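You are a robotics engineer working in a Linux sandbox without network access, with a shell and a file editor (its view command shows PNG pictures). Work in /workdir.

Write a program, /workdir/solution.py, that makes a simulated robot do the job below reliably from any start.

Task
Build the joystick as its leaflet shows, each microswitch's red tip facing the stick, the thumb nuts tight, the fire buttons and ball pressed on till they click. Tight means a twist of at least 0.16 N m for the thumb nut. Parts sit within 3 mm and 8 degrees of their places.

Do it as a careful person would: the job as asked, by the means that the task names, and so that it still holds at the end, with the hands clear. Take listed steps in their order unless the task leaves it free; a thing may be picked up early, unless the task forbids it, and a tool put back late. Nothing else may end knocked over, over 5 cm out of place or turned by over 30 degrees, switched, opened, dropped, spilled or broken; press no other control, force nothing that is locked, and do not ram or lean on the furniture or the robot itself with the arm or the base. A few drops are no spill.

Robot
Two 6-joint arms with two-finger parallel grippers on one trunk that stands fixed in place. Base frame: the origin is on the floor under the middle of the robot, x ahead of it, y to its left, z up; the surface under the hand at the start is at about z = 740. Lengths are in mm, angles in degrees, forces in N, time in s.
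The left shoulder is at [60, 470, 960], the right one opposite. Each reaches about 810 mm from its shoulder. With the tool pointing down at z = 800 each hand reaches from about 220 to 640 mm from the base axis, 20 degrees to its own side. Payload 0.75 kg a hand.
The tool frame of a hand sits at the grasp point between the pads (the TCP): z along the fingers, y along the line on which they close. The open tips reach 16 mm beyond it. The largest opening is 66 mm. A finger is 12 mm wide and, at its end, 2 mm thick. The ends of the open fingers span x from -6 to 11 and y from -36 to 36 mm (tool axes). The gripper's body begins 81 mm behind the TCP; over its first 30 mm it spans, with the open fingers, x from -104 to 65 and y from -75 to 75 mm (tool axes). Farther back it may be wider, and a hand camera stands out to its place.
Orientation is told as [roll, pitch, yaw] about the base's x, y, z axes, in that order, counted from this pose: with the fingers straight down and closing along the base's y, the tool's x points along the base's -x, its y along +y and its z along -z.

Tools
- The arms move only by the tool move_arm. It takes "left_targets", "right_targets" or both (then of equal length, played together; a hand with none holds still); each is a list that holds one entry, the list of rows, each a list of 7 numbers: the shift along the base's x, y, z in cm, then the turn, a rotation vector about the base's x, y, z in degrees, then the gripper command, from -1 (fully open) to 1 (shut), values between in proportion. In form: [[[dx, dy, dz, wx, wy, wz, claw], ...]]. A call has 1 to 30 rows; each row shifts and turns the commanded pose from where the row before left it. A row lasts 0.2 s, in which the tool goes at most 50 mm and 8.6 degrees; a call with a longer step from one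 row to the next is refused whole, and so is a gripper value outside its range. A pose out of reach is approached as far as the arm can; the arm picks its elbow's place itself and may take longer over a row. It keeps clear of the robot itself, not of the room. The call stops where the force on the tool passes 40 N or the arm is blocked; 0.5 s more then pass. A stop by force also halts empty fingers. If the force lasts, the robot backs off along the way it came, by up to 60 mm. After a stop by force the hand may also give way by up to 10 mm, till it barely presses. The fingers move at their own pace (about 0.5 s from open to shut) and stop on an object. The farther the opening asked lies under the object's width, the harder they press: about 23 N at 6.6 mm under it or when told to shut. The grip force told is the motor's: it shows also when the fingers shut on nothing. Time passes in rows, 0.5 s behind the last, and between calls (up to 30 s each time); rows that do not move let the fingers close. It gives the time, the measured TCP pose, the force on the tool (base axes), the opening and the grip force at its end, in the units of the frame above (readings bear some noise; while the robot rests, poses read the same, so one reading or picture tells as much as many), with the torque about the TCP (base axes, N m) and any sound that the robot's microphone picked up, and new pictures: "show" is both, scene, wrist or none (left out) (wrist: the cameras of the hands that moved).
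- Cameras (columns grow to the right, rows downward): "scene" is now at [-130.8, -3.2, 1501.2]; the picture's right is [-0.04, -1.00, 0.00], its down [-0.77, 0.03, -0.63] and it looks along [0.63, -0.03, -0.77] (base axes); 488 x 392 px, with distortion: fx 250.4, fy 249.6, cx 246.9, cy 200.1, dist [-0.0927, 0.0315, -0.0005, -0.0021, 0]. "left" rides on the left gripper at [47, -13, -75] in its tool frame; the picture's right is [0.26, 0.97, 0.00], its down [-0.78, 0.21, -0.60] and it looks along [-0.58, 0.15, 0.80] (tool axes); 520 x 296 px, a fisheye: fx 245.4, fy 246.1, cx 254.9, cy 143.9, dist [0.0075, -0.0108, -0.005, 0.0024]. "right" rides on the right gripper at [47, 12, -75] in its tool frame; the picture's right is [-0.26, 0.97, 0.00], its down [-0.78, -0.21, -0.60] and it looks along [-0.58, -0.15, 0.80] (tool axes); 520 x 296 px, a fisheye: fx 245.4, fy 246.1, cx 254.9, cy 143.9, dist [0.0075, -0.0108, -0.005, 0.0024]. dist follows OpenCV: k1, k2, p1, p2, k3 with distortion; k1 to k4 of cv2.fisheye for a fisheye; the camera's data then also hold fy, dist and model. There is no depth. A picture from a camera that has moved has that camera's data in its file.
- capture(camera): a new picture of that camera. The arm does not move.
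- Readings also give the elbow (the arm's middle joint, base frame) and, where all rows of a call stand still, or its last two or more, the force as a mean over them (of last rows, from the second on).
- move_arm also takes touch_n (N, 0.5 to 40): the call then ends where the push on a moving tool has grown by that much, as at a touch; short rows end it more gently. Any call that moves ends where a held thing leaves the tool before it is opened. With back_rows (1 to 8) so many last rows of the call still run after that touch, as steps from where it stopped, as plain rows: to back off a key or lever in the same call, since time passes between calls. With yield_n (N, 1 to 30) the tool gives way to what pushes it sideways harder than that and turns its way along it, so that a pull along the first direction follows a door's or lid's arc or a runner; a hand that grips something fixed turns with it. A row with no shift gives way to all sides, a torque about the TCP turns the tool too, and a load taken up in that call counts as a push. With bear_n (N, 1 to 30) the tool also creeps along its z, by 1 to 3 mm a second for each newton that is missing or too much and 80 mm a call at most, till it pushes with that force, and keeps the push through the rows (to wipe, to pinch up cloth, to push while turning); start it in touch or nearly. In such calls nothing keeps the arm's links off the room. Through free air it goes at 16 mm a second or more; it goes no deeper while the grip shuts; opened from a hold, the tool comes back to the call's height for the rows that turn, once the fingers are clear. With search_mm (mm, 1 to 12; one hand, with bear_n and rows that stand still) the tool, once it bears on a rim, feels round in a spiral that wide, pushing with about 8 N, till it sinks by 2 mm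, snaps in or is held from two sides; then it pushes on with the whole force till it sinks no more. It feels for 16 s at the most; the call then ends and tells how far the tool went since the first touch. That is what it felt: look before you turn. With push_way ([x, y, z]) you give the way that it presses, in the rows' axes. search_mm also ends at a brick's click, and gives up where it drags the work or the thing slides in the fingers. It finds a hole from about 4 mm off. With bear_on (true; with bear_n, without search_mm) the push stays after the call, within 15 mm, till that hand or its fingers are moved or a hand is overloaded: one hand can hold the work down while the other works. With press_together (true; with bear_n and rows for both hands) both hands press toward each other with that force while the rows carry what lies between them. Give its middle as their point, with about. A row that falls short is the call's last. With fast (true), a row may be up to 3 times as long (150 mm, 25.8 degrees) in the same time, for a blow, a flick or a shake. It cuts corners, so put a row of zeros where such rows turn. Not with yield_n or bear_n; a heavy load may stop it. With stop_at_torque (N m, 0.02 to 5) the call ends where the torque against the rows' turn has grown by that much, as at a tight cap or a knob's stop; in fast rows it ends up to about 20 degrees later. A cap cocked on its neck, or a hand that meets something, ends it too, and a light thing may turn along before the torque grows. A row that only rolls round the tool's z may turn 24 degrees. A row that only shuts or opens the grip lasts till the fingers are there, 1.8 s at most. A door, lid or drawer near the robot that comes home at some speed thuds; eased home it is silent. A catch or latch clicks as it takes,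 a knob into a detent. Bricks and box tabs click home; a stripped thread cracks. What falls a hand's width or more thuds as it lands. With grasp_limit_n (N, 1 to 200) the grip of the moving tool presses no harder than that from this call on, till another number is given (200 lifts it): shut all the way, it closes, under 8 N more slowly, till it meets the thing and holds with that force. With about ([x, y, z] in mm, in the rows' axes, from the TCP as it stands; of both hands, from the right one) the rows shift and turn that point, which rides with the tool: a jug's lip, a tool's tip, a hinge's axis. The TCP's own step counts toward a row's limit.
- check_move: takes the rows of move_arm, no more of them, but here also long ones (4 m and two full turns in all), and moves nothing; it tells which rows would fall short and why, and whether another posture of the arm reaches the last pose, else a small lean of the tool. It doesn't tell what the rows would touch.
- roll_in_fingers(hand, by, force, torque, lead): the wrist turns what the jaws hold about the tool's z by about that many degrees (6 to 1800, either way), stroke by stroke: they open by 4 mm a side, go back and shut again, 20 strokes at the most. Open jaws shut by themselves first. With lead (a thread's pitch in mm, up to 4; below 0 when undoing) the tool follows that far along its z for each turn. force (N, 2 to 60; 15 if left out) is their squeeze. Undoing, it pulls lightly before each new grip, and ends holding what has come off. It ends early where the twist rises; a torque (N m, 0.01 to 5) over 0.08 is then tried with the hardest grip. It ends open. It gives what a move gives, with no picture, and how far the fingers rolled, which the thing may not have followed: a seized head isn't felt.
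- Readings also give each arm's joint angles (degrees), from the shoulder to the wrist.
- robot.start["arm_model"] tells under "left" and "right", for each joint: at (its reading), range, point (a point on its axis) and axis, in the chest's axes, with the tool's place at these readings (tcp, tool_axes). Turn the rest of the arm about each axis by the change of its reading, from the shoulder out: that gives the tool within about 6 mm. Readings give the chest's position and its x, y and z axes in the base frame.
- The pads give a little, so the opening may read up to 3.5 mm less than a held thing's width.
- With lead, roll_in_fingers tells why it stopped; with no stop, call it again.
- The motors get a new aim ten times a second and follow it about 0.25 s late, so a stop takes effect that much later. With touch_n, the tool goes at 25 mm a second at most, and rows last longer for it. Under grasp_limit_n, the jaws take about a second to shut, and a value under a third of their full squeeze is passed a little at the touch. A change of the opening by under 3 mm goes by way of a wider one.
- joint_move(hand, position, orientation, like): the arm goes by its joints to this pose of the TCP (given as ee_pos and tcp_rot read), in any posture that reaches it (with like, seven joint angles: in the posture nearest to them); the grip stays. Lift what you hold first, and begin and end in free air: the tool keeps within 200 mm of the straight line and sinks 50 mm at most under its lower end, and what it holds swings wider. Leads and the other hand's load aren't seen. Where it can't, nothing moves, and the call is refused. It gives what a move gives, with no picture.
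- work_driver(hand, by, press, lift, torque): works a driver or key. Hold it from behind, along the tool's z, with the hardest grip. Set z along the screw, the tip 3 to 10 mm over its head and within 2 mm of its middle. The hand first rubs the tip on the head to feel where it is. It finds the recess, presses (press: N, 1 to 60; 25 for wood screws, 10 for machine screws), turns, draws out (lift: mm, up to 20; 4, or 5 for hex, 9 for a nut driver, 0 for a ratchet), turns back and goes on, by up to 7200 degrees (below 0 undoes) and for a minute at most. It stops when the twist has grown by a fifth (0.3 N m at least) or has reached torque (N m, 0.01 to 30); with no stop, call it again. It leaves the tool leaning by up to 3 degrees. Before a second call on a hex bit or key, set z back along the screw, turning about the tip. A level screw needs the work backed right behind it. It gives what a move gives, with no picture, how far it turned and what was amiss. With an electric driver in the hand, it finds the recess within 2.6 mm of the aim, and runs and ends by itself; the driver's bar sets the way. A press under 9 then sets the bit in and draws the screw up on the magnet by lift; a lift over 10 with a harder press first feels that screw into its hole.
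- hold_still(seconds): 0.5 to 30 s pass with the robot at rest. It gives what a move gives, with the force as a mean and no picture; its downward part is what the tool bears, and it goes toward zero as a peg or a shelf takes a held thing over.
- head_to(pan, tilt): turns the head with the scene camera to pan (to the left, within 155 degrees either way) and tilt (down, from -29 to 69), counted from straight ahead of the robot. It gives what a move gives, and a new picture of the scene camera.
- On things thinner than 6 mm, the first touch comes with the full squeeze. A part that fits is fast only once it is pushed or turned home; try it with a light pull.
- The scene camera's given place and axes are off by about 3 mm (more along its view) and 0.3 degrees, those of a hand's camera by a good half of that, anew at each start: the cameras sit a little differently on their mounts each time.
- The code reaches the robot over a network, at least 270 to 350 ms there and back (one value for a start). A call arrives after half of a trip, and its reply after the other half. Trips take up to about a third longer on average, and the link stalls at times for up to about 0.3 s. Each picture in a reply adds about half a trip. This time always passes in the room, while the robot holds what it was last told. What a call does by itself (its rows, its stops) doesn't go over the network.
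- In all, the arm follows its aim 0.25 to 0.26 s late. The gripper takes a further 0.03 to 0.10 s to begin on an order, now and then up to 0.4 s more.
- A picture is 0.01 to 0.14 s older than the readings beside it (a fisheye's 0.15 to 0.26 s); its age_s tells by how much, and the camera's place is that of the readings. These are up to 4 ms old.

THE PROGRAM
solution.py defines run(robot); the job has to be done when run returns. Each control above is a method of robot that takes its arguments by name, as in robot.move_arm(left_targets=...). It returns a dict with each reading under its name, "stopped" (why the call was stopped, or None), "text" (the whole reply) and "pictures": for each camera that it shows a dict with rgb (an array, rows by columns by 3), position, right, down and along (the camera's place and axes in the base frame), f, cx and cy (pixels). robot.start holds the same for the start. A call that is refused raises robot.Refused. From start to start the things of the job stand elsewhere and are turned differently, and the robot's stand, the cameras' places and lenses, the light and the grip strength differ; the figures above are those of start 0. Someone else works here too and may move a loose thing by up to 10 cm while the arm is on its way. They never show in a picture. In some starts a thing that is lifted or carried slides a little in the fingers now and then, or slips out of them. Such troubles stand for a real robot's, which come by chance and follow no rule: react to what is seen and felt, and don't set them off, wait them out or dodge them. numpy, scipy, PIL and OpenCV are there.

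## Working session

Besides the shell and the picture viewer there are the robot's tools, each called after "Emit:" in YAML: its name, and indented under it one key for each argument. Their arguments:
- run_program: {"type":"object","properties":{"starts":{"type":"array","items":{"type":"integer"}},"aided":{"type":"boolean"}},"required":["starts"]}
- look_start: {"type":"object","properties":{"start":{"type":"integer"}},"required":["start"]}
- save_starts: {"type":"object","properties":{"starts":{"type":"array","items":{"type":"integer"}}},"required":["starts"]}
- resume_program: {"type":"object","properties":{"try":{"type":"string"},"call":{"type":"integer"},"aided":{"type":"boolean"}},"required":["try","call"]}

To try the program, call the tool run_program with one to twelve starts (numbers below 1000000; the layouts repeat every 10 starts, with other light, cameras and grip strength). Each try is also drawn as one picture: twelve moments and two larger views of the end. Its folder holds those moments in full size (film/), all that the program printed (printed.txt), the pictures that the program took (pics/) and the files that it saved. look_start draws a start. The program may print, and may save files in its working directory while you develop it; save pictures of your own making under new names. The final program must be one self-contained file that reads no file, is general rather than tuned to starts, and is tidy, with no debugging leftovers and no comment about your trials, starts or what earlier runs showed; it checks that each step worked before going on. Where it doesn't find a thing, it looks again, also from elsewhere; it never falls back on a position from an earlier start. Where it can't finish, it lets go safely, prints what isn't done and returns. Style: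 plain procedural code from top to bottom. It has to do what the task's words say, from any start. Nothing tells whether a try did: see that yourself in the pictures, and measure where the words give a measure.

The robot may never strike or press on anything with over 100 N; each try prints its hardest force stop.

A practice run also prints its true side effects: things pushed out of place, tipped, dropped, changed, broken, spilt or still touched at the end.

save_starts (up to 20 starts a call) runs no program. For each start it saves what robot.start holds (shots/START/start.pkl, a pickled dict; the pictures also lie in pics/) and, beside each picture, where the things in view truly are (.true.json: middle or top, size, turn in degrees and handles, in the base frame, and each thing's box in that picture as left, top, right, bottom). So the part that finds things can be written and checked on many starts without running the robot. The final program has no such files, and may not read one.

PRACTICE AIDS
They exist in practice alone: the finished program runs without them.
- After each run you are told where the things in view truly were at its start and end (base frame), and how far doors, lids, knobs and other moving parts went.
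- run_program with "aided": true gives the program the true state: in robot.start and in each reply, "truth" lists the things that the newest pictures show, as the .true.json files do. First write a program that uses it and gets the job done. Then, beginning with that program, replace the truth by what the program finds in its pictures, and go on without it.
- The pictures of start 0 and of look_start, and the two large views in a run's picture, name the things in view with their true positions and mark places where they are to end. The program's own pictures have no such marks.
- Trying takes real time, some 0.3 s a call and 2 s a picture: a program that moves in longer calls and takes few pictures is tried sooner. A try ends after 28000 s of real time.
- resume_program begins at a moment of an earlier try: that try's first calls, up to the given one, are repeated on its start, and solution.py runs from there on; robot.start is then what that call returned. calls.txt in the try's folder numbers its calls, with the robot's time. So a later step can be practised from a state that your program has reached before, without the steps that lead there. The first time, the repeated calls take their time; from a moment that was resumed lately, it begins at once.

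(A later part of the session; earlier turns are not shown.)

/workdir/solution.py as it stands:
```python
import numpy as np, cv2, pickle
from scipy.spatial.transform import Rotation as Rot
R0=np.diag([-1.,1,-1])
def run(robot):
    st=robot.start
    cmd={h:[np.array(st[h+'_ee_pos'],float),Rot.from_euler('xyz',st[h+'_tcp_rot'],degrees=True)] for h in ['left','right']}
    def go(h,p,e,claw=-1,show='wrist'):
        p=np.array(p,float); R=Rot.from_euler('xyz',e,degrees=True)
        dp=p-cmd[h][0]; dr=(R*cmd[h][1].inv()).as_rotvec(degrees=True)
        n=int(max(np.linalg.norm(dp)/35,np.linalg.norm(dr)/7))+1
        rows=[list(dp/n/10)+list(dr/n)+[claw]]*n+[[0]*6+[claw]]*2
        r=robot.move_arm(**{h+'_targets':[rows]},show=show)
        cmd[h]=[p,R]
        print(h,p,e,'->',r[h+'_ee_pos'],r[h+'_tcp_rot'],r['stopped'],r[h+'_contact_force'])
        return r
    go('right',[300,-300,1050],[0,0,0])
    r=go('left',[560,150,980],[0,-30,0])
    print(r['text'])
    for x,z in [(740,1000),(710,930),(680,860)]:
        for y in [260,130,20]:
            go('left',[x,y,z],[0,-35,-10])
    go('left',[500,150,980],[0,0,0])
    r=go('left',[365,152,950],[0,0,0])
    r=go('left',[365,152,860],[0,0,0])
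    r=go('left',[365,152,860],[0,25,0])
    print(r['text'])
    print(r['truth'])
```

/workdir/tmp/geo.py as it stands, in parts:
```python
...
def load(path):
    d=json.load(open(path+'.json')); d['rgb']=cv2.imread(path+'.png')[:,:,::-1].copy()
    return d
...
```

```bash
cd /workdir; ls runs/003_start0 runs/003_start0/*/; head -60 runs/003_start0/printed.txt | cut -c1-400; cat runs/003_start0/calls.txt | cut -c1-200
```

```text
runs/003_start0:
calls.txt
film
film.png
pics
printed.txt
solution.py

runs/003_start0/film/:
00_0s.png
01_5s.png
02_5s.png
03_13s.png
04_13s.png
05_20s.png
06_20s.png
07_28s.png
08_28s.png
09_34s.png
10_34s.png
11_34s.png

runs/003_start0/pics/:
000_left.json
000_left.png
000_right.json
000_right.png
000_scene.json
000_scene.png
001_right.json
001_right.png
002_left.json
002_left.png
004_left.json
004_left.png
005_left.json
005_left.png
006_left.json
006_left.png
007_left.json
007_left.png
009_left.json
009_left.png
010_left.json
010_left.png
011_left.json
011_left.png
013_left.json
013_left.png
014_left.json
014_left.png
015_left.json
015_left.png
017_left.json
017_left.png
018_left.json
018_left.png
019_left.json
019_left.png
right [ 300. -300. 1050.] [0, 0, 0] -> [301.3, -299.5, 1052.2] [0.2, 0.4, -0.1] None [8.8, 7.8, 5.5]
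left [560. 150. 980.] [0, -30, 0] -> [553.5, 150.6, 975.3] [0.3, -29.4, -0.7] None [-13.8, 10.2, -1.1]
time_s: 5.5
left_ee_pos: [553.5, 150.6, 975.3]
left_tcp_rot: [0.3, -29.4, -0.7]
left_contact_force: [-13.8, 10.2, -1.1]
left_mean force: [-12.87, 10.38, -2.11]
left_wrist_torque: [0.15, 0.3, 0.09]
left_gripper_width: 66.3
left_grip_force: 0.1
left_joint angles: [38.9, 32.2, 0.0, 64.1, -20.4, 61.6, 44.5]
left_elbow: [223.0, 338.4, 1182.4]
right_ee_pos: [301.0, -299.9, 1051.9]
right_tcp_rot: [0.2, 0.5, -0.1]
right_contact_force: [7.7, 5.9, 3.9]
right_mean force: [7.76, 6.31, 4.29]
right_wrist_torque: [-0.25, 0.19, -0.01]
right_gripper_width: 66.2
right_grip_force: 0.1
right_joint angles: [34.9, -11.9, 0.0, 104.6, 0.4, 87.6, 35.0]
right_elbow: [57.4, -469.8, 1266.6]
left joints allow a turn about the tool's z of: [220.0, -130.0]
chest position: [0.1, 0.0, 959.9]
chest axes: [[1.0, 0.0, 0.0], [0.0, 1.0, 0.0], [0.0, 0.0, 1.0]]
head pan, tilt: [-2.4, 50.7]
left [ 740.  260. 1000.] [0, -35, -10] -> [697.5, 235.6, 981.5] [-0.1, -32.5, -7.8] None [0.3, -1.5, 1.3]
left [ 740.  130. 1000.] [0, -35, -10] -> [698.9, 234.8, 982.9] [-0.2, -33.1, -7.8] None [-7.9, 2.6, -1.8]
left [ 740.   20. 1000.] [0, -35, -10] -> [697.8, 231.8, 990.7] [-0.5, -33.8, -7.8] None [-9.5, 4.1, -0.9]
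left [710. 260. 930.] [0, -35, -10] -> [662.6, 466.5, 898.3] [-1.3, -31.6, -7.4] None [19.9, -0.7, -2.0]
left [710. 130. 930.] [0, -35, -10] -> [663.1, 339.5, 921.0] [-0.6, -33.8, -7.7] None [-18.3, 4.5, -1.3]
left [710.  20. 930.] [0, -35, -10] -> [662.9, 230.6, 918.2] [-0.5, -33.8, -7.8] None [-18.6, 9.0, -1.3]
left [680. 260. 860.] [0, -35, -10] -> [631.7, 467.2, 835.3] [-1.3, -32.2, -7.4] None [15.1, 0.1, -4.3]
left [680. 130. 860.] [0, -35, -10] -> [630.4, 341.3, 849.1] [-0.6, -33.7, -7.7] None [-13.8, 4.1, 0.9]
left [680.  20. 860.] [0, -35, -10] -> [629.6, 232.1, 848.4] [-0.4, -33.8, -7.8] None [-15.1, 8.4, 1.1]
left [500. 150. 980.] [0, 0, 0] -> [457.2, 358.1, 962.6] [1.2, 1.8, 1.9] None [13.7, -4.7, -0.6]
left [365. 152. 950.] [0, 0, 0] -> [320.8, 362.3, 939.5] [1.3, 1.6, 1.8] None [11.9, -4.1, 1.1]
left [365. 152. 860.] [0, 0, 0] -> [320.6, 361.7, 860.0] [0.5, 0.0, 1.8] None [1.2, 0.0, 6.4]
left [365. 152. 860.] [0, 25, 0] -> [317.7, 361.7, 856.5] [1.7, 25.4, 2.0] None [-10.1, 2.2, 0.7]
time_s: 33.8
left_ee_pos: [317.7, 361.7, 856.5]
left_tcp_rot: [1.7, 25.4, 2.0]
left_contact_force: [-10.1, 2.2, 0.7]
left_mean force: [-9.86, 2.34, 0.79]
left_wrist_torque: [-0.01, -0.38, 0.0]
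left_gripper_width: 66.3
left_grip_force: 0.1
left_joint angles: [17.9, 15.0, 0.0, 116.2, 7.1, 73.6, 16.0]
left_elbow: [189.9, 427.0, 1234.6]
right_ee_pos: [300.2, -300.8, 1052.6]
right_tcp_rot: [0.4, 0.3, -0.2]
right_contact_force: [2.7, 2.1, 0.9]
right_mean force: [2.34, 2.31, -0.05]
right_wrist_torque: [-0.08, 0.04, -0.02]
right_gripper_width: 66.2
right_grip_force: 0.1
right_joint angles: [34.8, -12.3, 0.0, 104.9, 0.5, 87.4, 34.9]
right_elbow: [56.1, -474.6, 1265.4]
left joints allow a turn about the tool's z of: [190.0, -160.0]
chest position: [0.1, 0.0, 959.9]
chest axes: [[1.0, 0.0, 0.0], [0.0, 1.0, 0.0], [0.0, 0.0, 1.0]]
1 2.7 s move_arm
2 5.5 s move_arm
3 7.7 s move_arm
4 8.8 s move_arm
5 10.0 s move_arm
6 13.1 s move_arm
7 15.2 s move_arm
8 17.4 s move_arm
9 20.4 s move_arm
10 22.5 s move_arm
11 24.6 s move_arm
12 27.6 s move_arm
13 29.7 s move_arm
14 31.7 s move_arm
15 33.8 s move_arm
```

View /workdir/runs/003_start0/film.png

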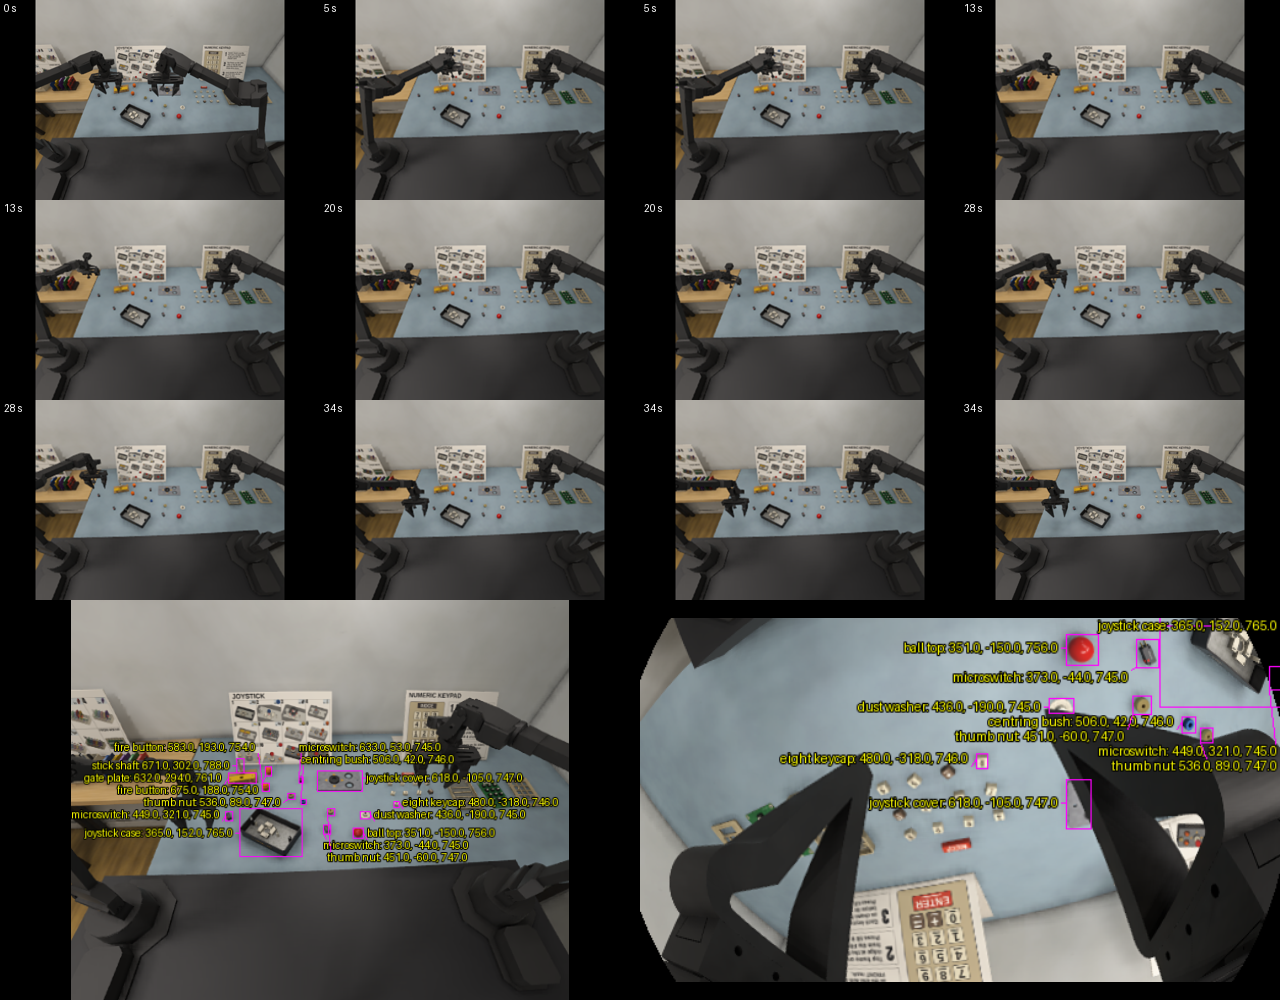

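```bash
cd /workdir; python3 -c "
import cv2,numpy as np
ims=[cv2.resize(cv2.imread(f'runs/003_start0/pics/{i}_left.png')[::-1,::-1],None,fx=1.7,fy=1.7,interpolation=cv2.INTER_CUBIC) for i in ['002','004','010','014']]
cv2.imwrite('tmp/a.png',np.vstack([np.hstack(ims[0:2]),np.hstack(ims[2:4])]))
"
```

```text
(no output)
```

View /workdir/tmp/a.png

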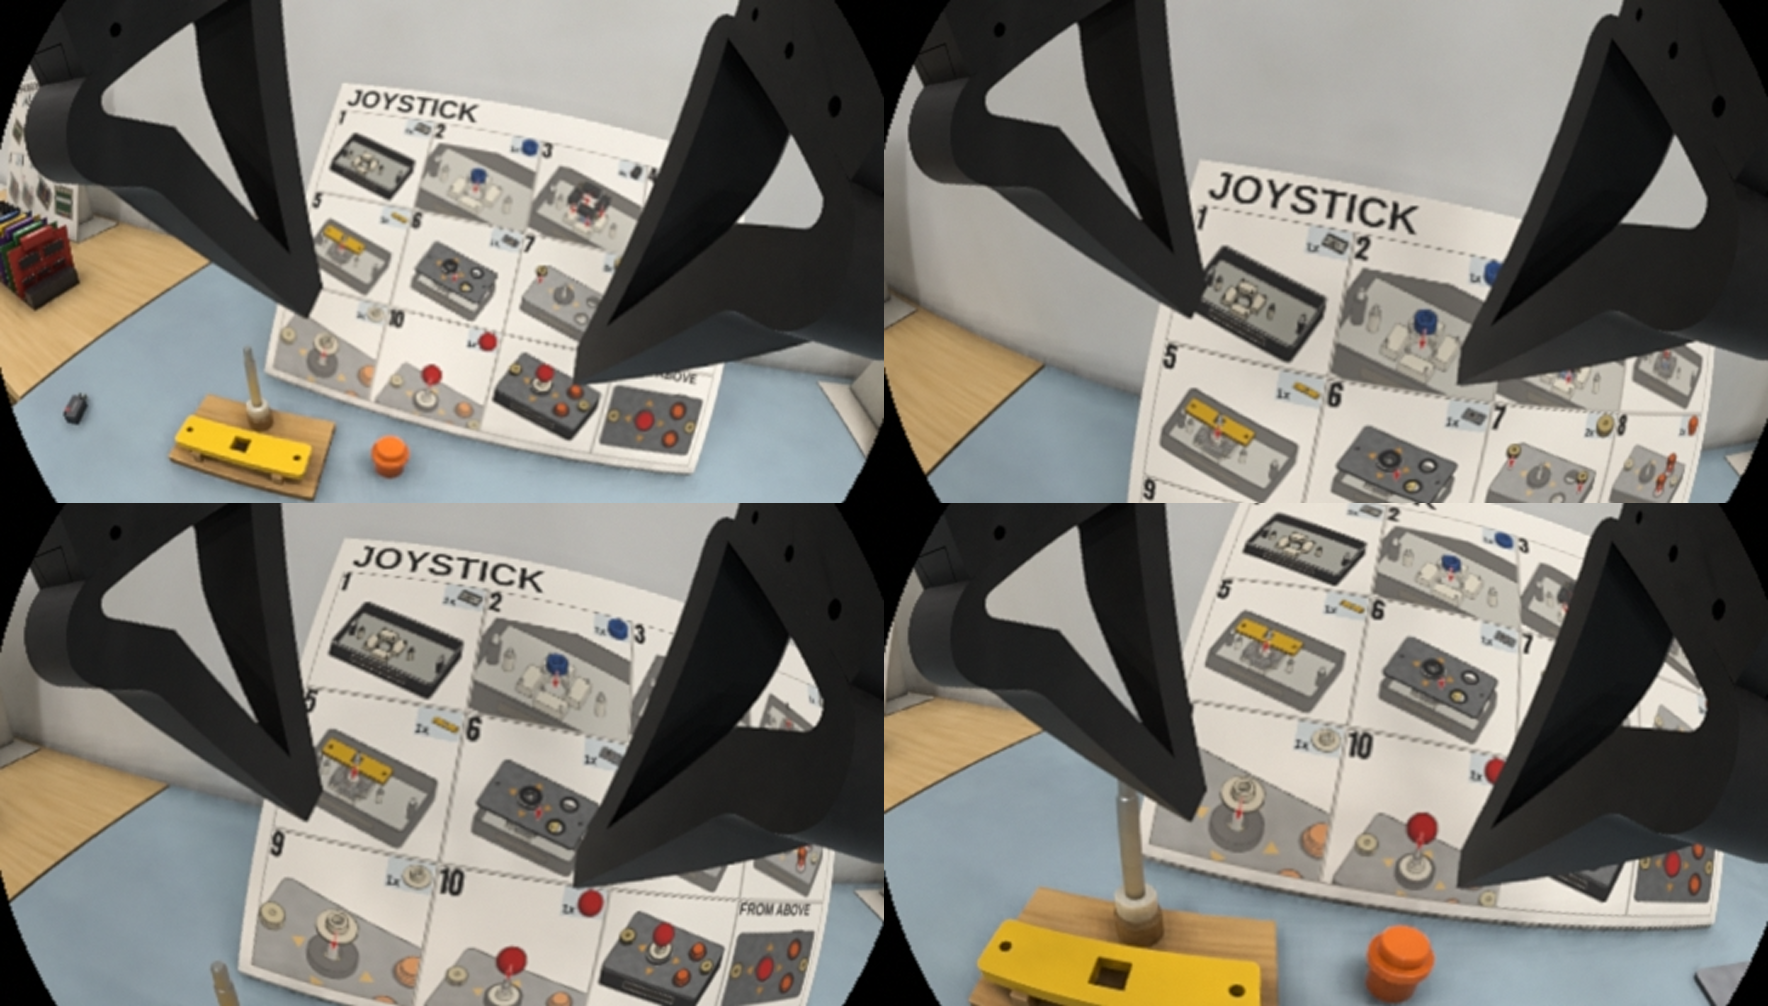

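```bash
cd /workdir; mkdir -p dev; cat > dev/base.py <<'E'
import numpy as np, cv2, pickle, json
from scipy.spatial.transform import Rotation as Rot
S={}
def note(r):
    S['r']=r
    return r
def pose(h):
    r=S['r']; return np.array(r[h+'_ee_pos'],float),Rot.from_euler('xyz',r[h+'_tcp_rot'],degrees=True)
def go(h,p,e,claw=-1,show='wrist',tag=None,**kw):
    p=np.array(p,float); R=Rot.from_euler('xyz',e,degrees=True) if not isinstance(e,Rot) else e
    p0,R0=pose(h)
    dp=p-p0; dr=(R*R0.inv()).as_rotvec(degrees=True)
    n=int(max(np.linalg.norm(dp)/35,np.linalg.norm(dr)/7))+1
    rows=[list(dp/n/10)+list(dr/n)+[claw]]*n+[[0]*6+[claw]]*1
    while len(rows)>30:
        S['robot'].move_arm(**{h+'_targets':[rows[:25]]}); rows=rows[25:]
    r=note(S['robot'].move_arm(**{h+'_targets':[rows]},show=show,**kw))
    print(tag,h,p.round(),'->',r[h+'_ee_pos'],r[h+'_tcp_rot'],r['stopped'],r[h+'_contact_force'],r[h+'_gripper_width'])
    if tag: pickle.dump(r,open(tag+'.pkl','wb'))
    return r
def begin(robot):
    S['robot']=robot; note(robot.start)
def aim(h,pt,dist,e,tag=None,claw=-1,off=0.0):
    R=Rot.from_euler('xyz',e,degrees=True); T=R.as_matrix()@np.diag([-1.,1,-1])
    s=-1 if h=='left' else 1
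    c=np.array([47,13*s,-75.]); d=np.array([-47+off,-13*s,75.]); d/=np.linalg.norm(d)
    p=np.array(pt)-T@(c+d*dist)
    return go(h,p,R,claw=claw,tag=tag)
E
cat > dev/e1.py <<'E'
def run(robot):
    begin(robot)
    go('right',[300,-300,1050],[0,0,0],show='none')
    go('left',[560,150,980],[0,-30,0],show='none')
    k=0
    for x,z in [(780,960),(745,880),(715,810)]:
        for y in ([260,150,40] if z>850 else [140]):
            go('left',[x,y,z],[0,-45,-15],tag=f'leaf{k}'); k+=1
    go('left',[560,150,980],[0,-30,0],show='none')
    k=0
    for e,d in [([0,0,0],230),([0,30,0],230),([0,30,0],150),([0,30,-60],150),([0,0,-30],160),([0,0,-120],160),([0,0,60],160),([0,0,30],160),([0,-15,-30],160)]:
        aim('left',[365,152,750],d,e,tag=f'case{k}'); k+=1
    go('left',[400,250,900],[0,0,0],show='none')
    k=0
    for e,d in [([0,30,0],130),([0,0,0],125),([0,0,-70],125),([0,0,70],125),([0,-25,0],125)]:
        aim('left',[449,321,745],d,e,tag=f'sw{k}'); k+=1
    go('left',[500,250,920],[0,0,0],show='none')
    aim('left',[506,42,745],130,[0,25,-20],tag='bush0')
    aim('left',[506,42,745],125,[0,-25,-20],tag='bush1')
    aim('left',[536,89,745],130,[0,25,-20],tag='nut0')
    aim('left',[536,89,745],125,[0,-25,-20],tag='nut1')
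    aim('left',[583,193,755],130,[0,20,-20],tag='btn0')
    aim('left',[583,193,755],125,[0,-35,-20],tag='btn1')
    aim('left',[632,294,760],170,[0,-35,0],tag='gate0')
    aim('left',[632,294,760],210,[0,10,0],tag='gate1')
    go('left',[400,350,1000],[0,0,0],show='none')
    aim('right',[618,-105,745],220,[0,15,0],tag='cover0')
    aim('right',[618,-105,745],150,[0,-25,0],tag='cover1')
    aim('right',[436,-190,745],130,[0,25,0],tag='wash0')
    aim('right',[436,-190,745],125,[0,-25,0],tag='wash1')
    aim('right',[351,-150,756],130,[0,-25,0],tag='ball0')
    r=robot.head_to(pan=0,tilt=45)
E
cat dev/base.py dev/e1.py > solution.py
```

```text
(no output)
```

Emit:
run_program:
  starts: [0]

```text
start 0: the program ran to its end; ended at 99 s after 41 calls; force stops 2, the hardest at 40 N; side effects: none; picture: runs/004_start0/film.png
truly, at the start (base frame, mm): joystick case middle [365.0, 152.0, 765.0], turned -120.0 degrees; centring bush middle [506.0, 42.0, 746.0], turned 173.0 degrees; microswitch middle [373.0, -44.0, 745.0], turned 110.0 degrees; microswitch middle [449.0, 321.0, 745.0], turned -61.0 degrees; microswitch middle [587.0, 475.0, 745.0], turned -64.0 degrees; microswitch middle [633.0, 53.0, 745.0], turned -82.0 degrees; stick shaft middle [671.0, 302.0, 788.0], turned -79.0 degrees; gate plate middle [632.0, 294.0, 761.0], turned -79.0 degrees; joystick cover middle [618.0, -105.0, 747.0], turned -92.0 degrees; dust washer middle [436.0, -190.0, 745.0], turned -69.0 degrees; thumb nut middle [536.0, 89.0, 747.0], turned 77.0 degrees; fire button middle [675.0, 188.0, 754.0], turned -32.0 degrees; thumb nut middle [451.0, -60.0, 747.0], turned 41.0 degrees; fire button middle [583.0, 193.0, 754.0], turned 83.0 degrees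; ball top middle [351.0, -150.0, 756.0], turned 14.0 degrees; parts rest middle [649.0, 298.0, 749.0], turned -79.0 degrees
truly, at the end (base frame, mm): joystick case middle [365.0, 152.0, 765.0], turned -120.0 degrees; centring bush middle [506.0, 42.0, 746.0], turned 173.0 degrees; microswitch middle [373.0, -44.0, 745.0], turned 110.0 degrees; microswitch middle [449.0, 321.0, 745.0], turned -61.0 degrees; microswitch middle [587.0, 475.0, 745.0], turned -64.0 degrees; microswitch middle [633.0, 53.0, 745.0], turned -82.0 degrees; stick shaft middle [671.0, 302.0, 788.0], turned -79.0 degrees; gate plate middle [632.0, 294.0, 761.0], turned -79.0 degrees; joystick cover middle [618.0, -105.0, 747.0], turned -92.0 degrees; dust washer middle [436.0, -190.0, 745.0], turned -69.0 degrees; thumb nut middle [536.0, 89.0, 747.0], turned 77.0 degrees; fire button middle [675.0, 188.0, 754.0], turned -32.0 degrees; thumb nut middle [451.0, -60.0, 747.0], turned 41.0 degrees; fire button middle [583.0, 193.0, 754.0], turned 83.0 degrees; ball top middle [351.0, -150.0, 756.0], turned 14.0 degrees; eight keycap middle [480.0, -318.0, 746.0], turned -105.0 degrees
8 left [316. 169. 798.] -> [314.9, 167.9, 803.0] [-1.6, -13.3, -30.4] None [7.0, -10.7, -5.9] 66.3
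None left [400. 250. 900.] -> [399.3, 246.8, 900.2] [0.3, -0.7, -0.5] None [-4.9, 3.1, -5.5] 66.3
sw0 left [448. 315. 785.] -> [448.4, 313.6, 794.1] [-0.2, 29.3, 1.1] None [-15.3, 4.7, 2.1] 66.3
sw1 left [430. 316. 775.] -> [427.4, 317.6, 764.6] [0.3, 1.8, -0.2] None [12.2, -3.7, -6.2] 66.3
sw2 left [438. 337. 775.] -> [433.7, 336.7, 771.7] [-2.7, -0.8, -70.1] None [-1.3, -0.4, -8.7] 66.3
sw3 left [447. 302. 775.] -> [455.6, 301.1, 788.4] [2.7, -1.9, 69.5] None [-12.1, 6.4, 2.2] 66.3
sw4 left [419. 316. 764.] -> [417.9, 313.2, 759.0] [-0.1, -23.7, 0.2] None [2.0, -6.4, 0.8] 65.9
None left [500. 250. 920.] -> [500.7, 252.7, 923.4] [0.1, -0.4, 0.2] None [-16.4, 7.1, -2.2] 65.9
bush0 left [499.  38. 785.] -> [500.0, 134.4, 839.6] [1.4, 14.8, -10.5] None [-5.8, 4.9, 3.0] 65.9
bush1 left [476.  47. 764.] -> [475.3, 49.9, 759.8] [0.3, -24.9, -20.7] None [5.4, -6.1, -0.2] 65.9
nut0 left [529.  85. 785.] -> [505.5, 64.1, 783.1] [-0.4, 0.0, -20.0] None [-15.8, 14.0, 2.0] 65.9
nut1 left [506.  94. 764.] -> [502.4, 68.4, 769.1] [0.0, -0.7, -20.1] stopped in row 2 (left hand): the force on the tool passed its limit at 40 N (the readings are from after the stop); the commanded pose is now the measured one [-19.9, 17.5, 3.0] 65.9
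btn0 left [573. 190. 794.] -> [515.0, 94.5, 774.5] [-0.2, 3.3, -19.8] None [-21.2, 17.2, 2.4] 65.9
btn1 left [551. 199. 769.] -> [514.5, 98.0, 766.8] [-0.1, 2.4, -19.8] stopped in row 2 (left hand): the force on the tool passed its limit at 40 N (the readings are from after the stop); the commanded pose is now the measured one [-21.8, 17.1, 2.4] 65.9
gate0 left [559. 282. 791.] -> [554.6, 283.6, 775.5] [1.2, -33.2, -1.0] None [11.6, -7.3, -8.1] 65.9
gate1 left [587. 276. 871.] -> [592.9, 272.3, 885.2] [-0.5, 7.1, 0.8] None [5.4, -2.2, 3.3] 65.9
None left [ 400.  350. 1000.] -> [402.8, 348.0, 993.8] [0.4, 1.4, 0.0] None [13.1, -5.4, 2.1] 65.9
cover0 right [580. -86. 868.] -> [506.3, -139.7, 912.3] [-0.2, 11.2, 0.2] None [-8.6, -4.8, -0.1] 66.2
cover1 right [568. -96. 778.] -> [566.9, -99.0, 781.8] [0.7, -24.7, -0.1] None [2.7, 1.7, 3.6] 66.2
wash0 right [ 431. -184.  785.] -> [426.1, -186.8, 768.9] [-1.4, 25.9, -0.6] None [7.8, 6.1, -5.0] 66.2
wash1 right [ 406. -185.  764.] -> [409.5, -186.5, 767.3] [-0.4, -25.5, 0.7] None [8.0, 8.5, -6.5] 66.2
ball0 right [ 317. -144.  778.] -> [320.7, -145.0, 779.2] [-0.1, -25.6, 0.3] None [5.1, 8.2, -8.3] 66.2
```

```bash
ls /workdir/runs/*/
```

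```text
/workdir/runs/002_start1/:
pics

/workdir/runs/003_start0/:
calls.txt
film
film.png
pics
printed.txt
solution.py

/workdir/runs/004_start0/:
ball0.pkl
btn0.pkl
btn1.pkl
bush0.pkl
bush1.pkl
calls.txt
case0.pkl
case1.pkl
case2.pkl
case3.pkl
case4.pkl
case5.pkl
case6.pkl
case7.pkl
case8.pkl
cover0.pkl
cover1.pkl
film
film.png
gate0.pkl
gate1.pkl
leaf0.pkl
leaf1.pkl
leaf2.pkl
leaf3.pkl
leaf4.pkl
leaf5.pkl
leaf6.pkl
nut0.pkl
nut1.pkl
pics
printed.txt
solution.py
sw0.pkl
sw1.pkl
sw2.pkl
sw3.pkl
sw4.pkl
wash0.pkl
wash1.pkl
```

```bash
cd /workdir; cat > dev/mont.py <<'E'
import sys,pickle,cv2,numpy as np
def pic(path):
    if path.endswith('.png'): return cv2.imread(path)
    r=pickle.load(open(path,'rb')); p=list(r['pictures'].values())[0]; return p['rgb'][:,:,::-1].copy()
if __name__=='__main__':
    import argparse
    a=argparse.ArgumentParser(); a.add_argument('d'); a.add_argument('n',nargs='+'); a.add_argument('-s',type=float,default=1.7); a.add_argument('-c',type=int,default=2)
    a.add_argument('-r',default=None); a.add_argument('-o',default='/workdir/tmp/a.png'); a.add_argument('-g',type=float,default=1.0); a.add_argument('-f',type=int,default=1)
    a=a.parse_args(); ims=[]
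    for n in a.n:
        im=pic(f'{a.d}/{n}' + ('' if '.' in n else '.pkl'))
        if a.r: x0,y0,x1,y1=map(int,a.r.split(',')); im=im[y0:y1,x0:x1]
        if a.f: im=im[::-1,::-1]
        im=(255*(im/255.)**a.g).astype(np.uint8)
        im=cv2.resize(im,None,fx=a.s,fy=a.s,interpolation=cv2.INTER_CUBIC)
        cv2.putText(im,n[-22:],(3,14),0,0.5,(0,255,255),1); ims.append(im)
    while len(ims)%a.c: ims.append(ims[0]*0)
    cv2.imwrite(a.o,np.vstack([np.hstack(ims[i:i+a.c]) for i in range(0,len(ims),a.c)]))
E
head -22 runs/004_start0/printed.txt; python3 dev/mont.py runs/004_start0 leaf0 leaf1 leaf2 leaf3 leaf4 leaf5 -r 110,0,410,296 -s 2 -c 3; python3 dev/mont.py runs/004_start0 case0 case1 case2 case3 case4 case5 -o tmp/b.png -g 0.7
```

```text
None right [ 300. -300. 1050.] -> [301.6, -298.8, 1052.3] [0.1, 0.5, -0.1] None [9.5, 7.0, 5.4] 66.2
None left [560. 150. 980.] -> [554.1, 151.0, 976.6] [-0.1, -29.5, -0.3] None [-11.1, 8.2, -1.3] 66.3
leaf0 left [780. 260. 960.] -> [740.2, 236.4, 956.8] [-0.9, -41.6, -11.5] None [-10.0, 3.1, 0.8] 66.3
leaf1 left [780. 150. 960.] -> [740.9, 236.2, 956.7] [-0.9, -41.7, -11.5] None [-8.2, 3.1, 1.0] 66.3
leaf2 left [780.  40. 960.] -> [742.0, 235.9, 963.3] [-1.1, -42.6, -11.3] None [-6.8, 2.6, 1.5] 66.3
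leaf3 left [745. 260. 880.] -> [737.0, 259.0, 848.1] [0.3, -42.3, -15.3] None [26.3, -9.2, -3.3] 66.3
leaf4 left [745. 150. 880.] -> [747.2, 182.2, 902.0] [-0.4, -47.0, -14.9] None [-7.8, 4.1, 3.2] 66.3
leaf5 left [745.  40. 880.] -> [745.1, 180.4, 893.8] [-0.2, -46.2, -14.9] None [-4.3, 1.7, 2.4] 66.3
leaf6 left [715. 140. 810.] -> [712.9, 140.4, 805.4] [0.2, -45.0, -15.2] None [12.4, -7.5, 0.4] 66.3
None left [560. 150. 980.] -> [565.8, 147.2, 969.4] [1.7, -29.5, -1.1] None [9.8, -7.1, -2.5] 66.3
case0 left [291. 132. 868.] -> [289.1, 134.3, 880.7] [0.6, -0.8, 0.9] None [9.0, -12.6, -2.9] 66.3
case1 left [360. 132. 889.] -> [358.5, 131.3, 900.9] [-1.2, 29.0, 0.4] None [-14.5, 10.8, -1.3] 66.3
case2 left [363. 143. 810.] -> [363.2, 141.4, 813.1] [-0.6, 29.8, 0.0] None [2.5, -1.5, 4.2] 66.3
case3 left [356. 149. 810.] -> [354.9, 151.7, 803.0] [-0.7, 30.9, -60.1] None [6.9, -8.2, -0.3] 66.3
case4 left [328. 162. 809.] -> [326.2, 164.5, 802.7] [1.1, 1.3, -30.3] None [9.7, -9.8, -4.5] 66.3
case5 left [375. 189. 809.] -> [373.7, 186.0, 821.3] [-1.2, -2.2, -119.8] None [-10.2, 7.8, 1.0] 66.3
case6 left [355. 115. 809.] -> [357.5, 117.0, 808.6] [1.2, -0.2, 59.9] None [-8.7, 11.1, 1.5] 66.3
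case7 left [338. 125. 809.] -> [336.2, 126.4, 792.9] [2.0, 0.4, 30.2] None [5.0, -6.3, -7.1] 66.3
case8 left [316. 169. 798.] -> [314.9, 167.9, 803.0] [-1.6, -13.3, -30.4] None [7.0, -10.7, -5.9] 66.3
None left [400. 250. 900.] -> [399.3, 246.8, 900.2] [0.3, -0.7, -0.5] None [-4.9, 3.1, -5.5] 66.3
sw0 left [448. 315. 785.] -> [448.4, 313.6, 794.1] [-0.2, 29.3, 1.1] None [-15.3, 4.7, 2.1] 66.3
sw1 left [430. 316. 775.] -> [427.4, 317.6, 764.6] [0.3, 1.8, -0.2] None [12.2, -3.7, -6.2] 66.3
```

View /workdir/tmp/a.png

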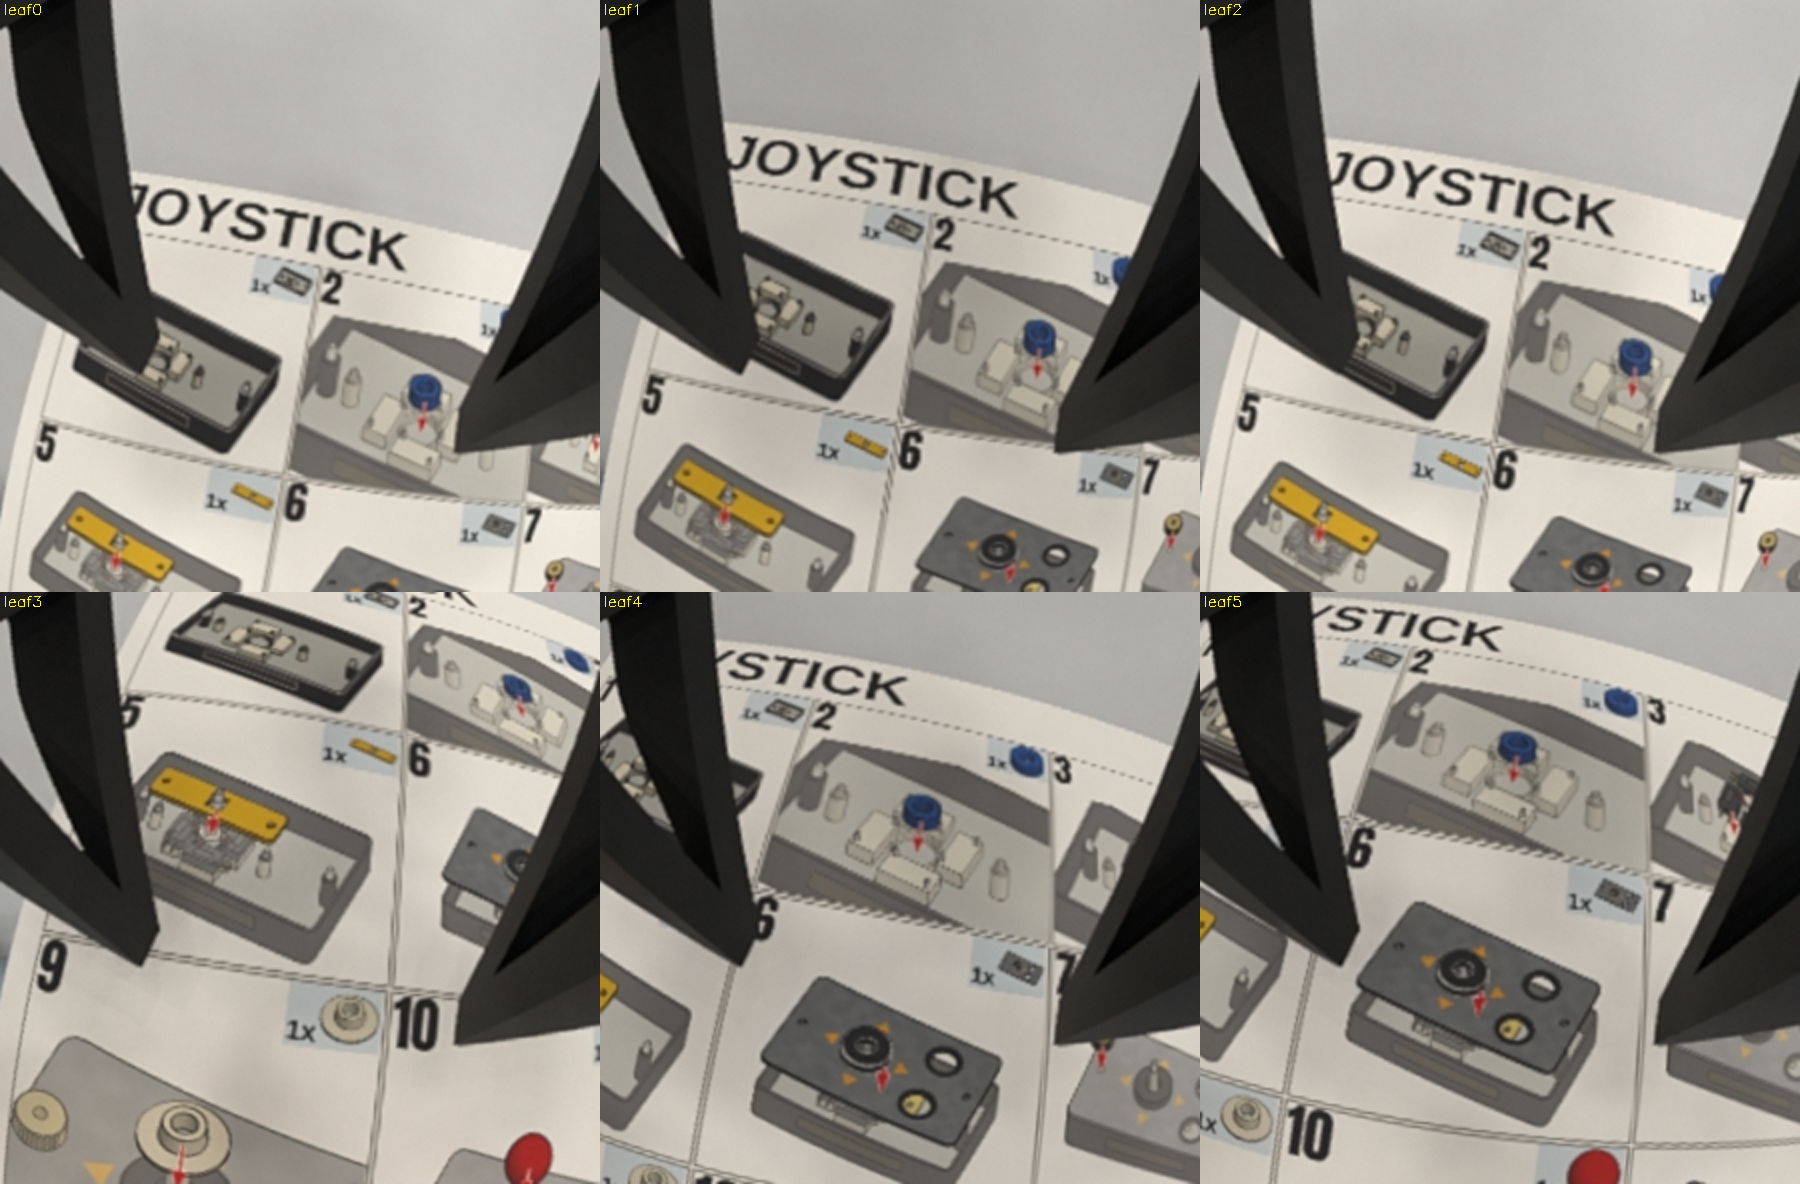

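View /workdir/tmp/b.png

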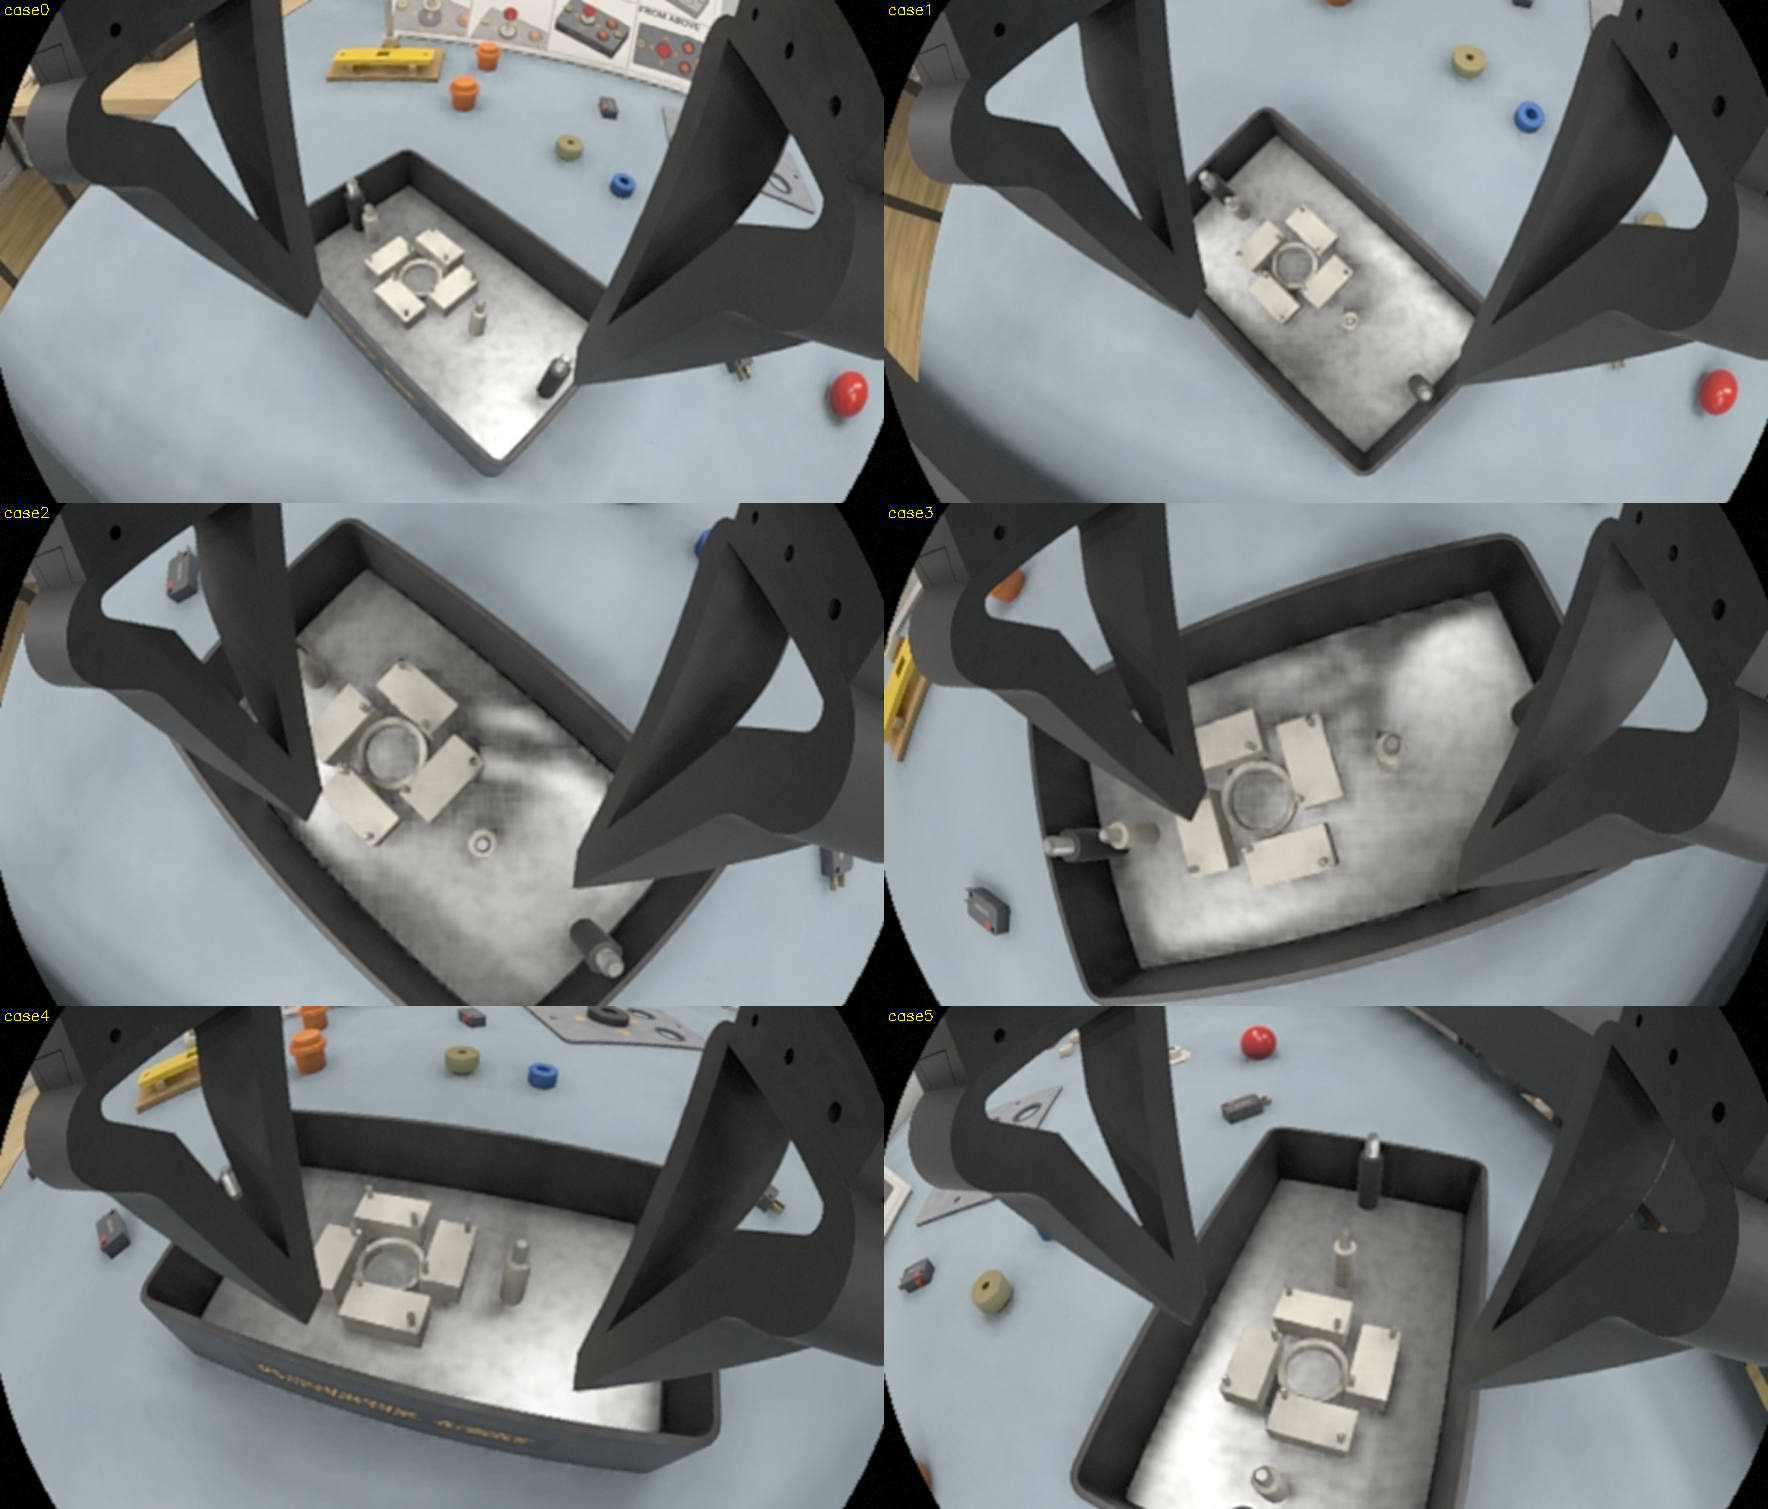

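```bash
cd /workdir; python3 dev/mont.py runs/004_start0 sw0 sw1 sw2 sw3 sw4 bush1 wash0 wash1 ball0 -r 180,20,340,150 -s 3.6 -c 3 -g 0.75; python3 dev/mont.py runs/004_start0 gate0 gate1 cover0 cover1 nut1 leaf6  -o tmp/b.png -g 0.8
```

```text
(no output)
```

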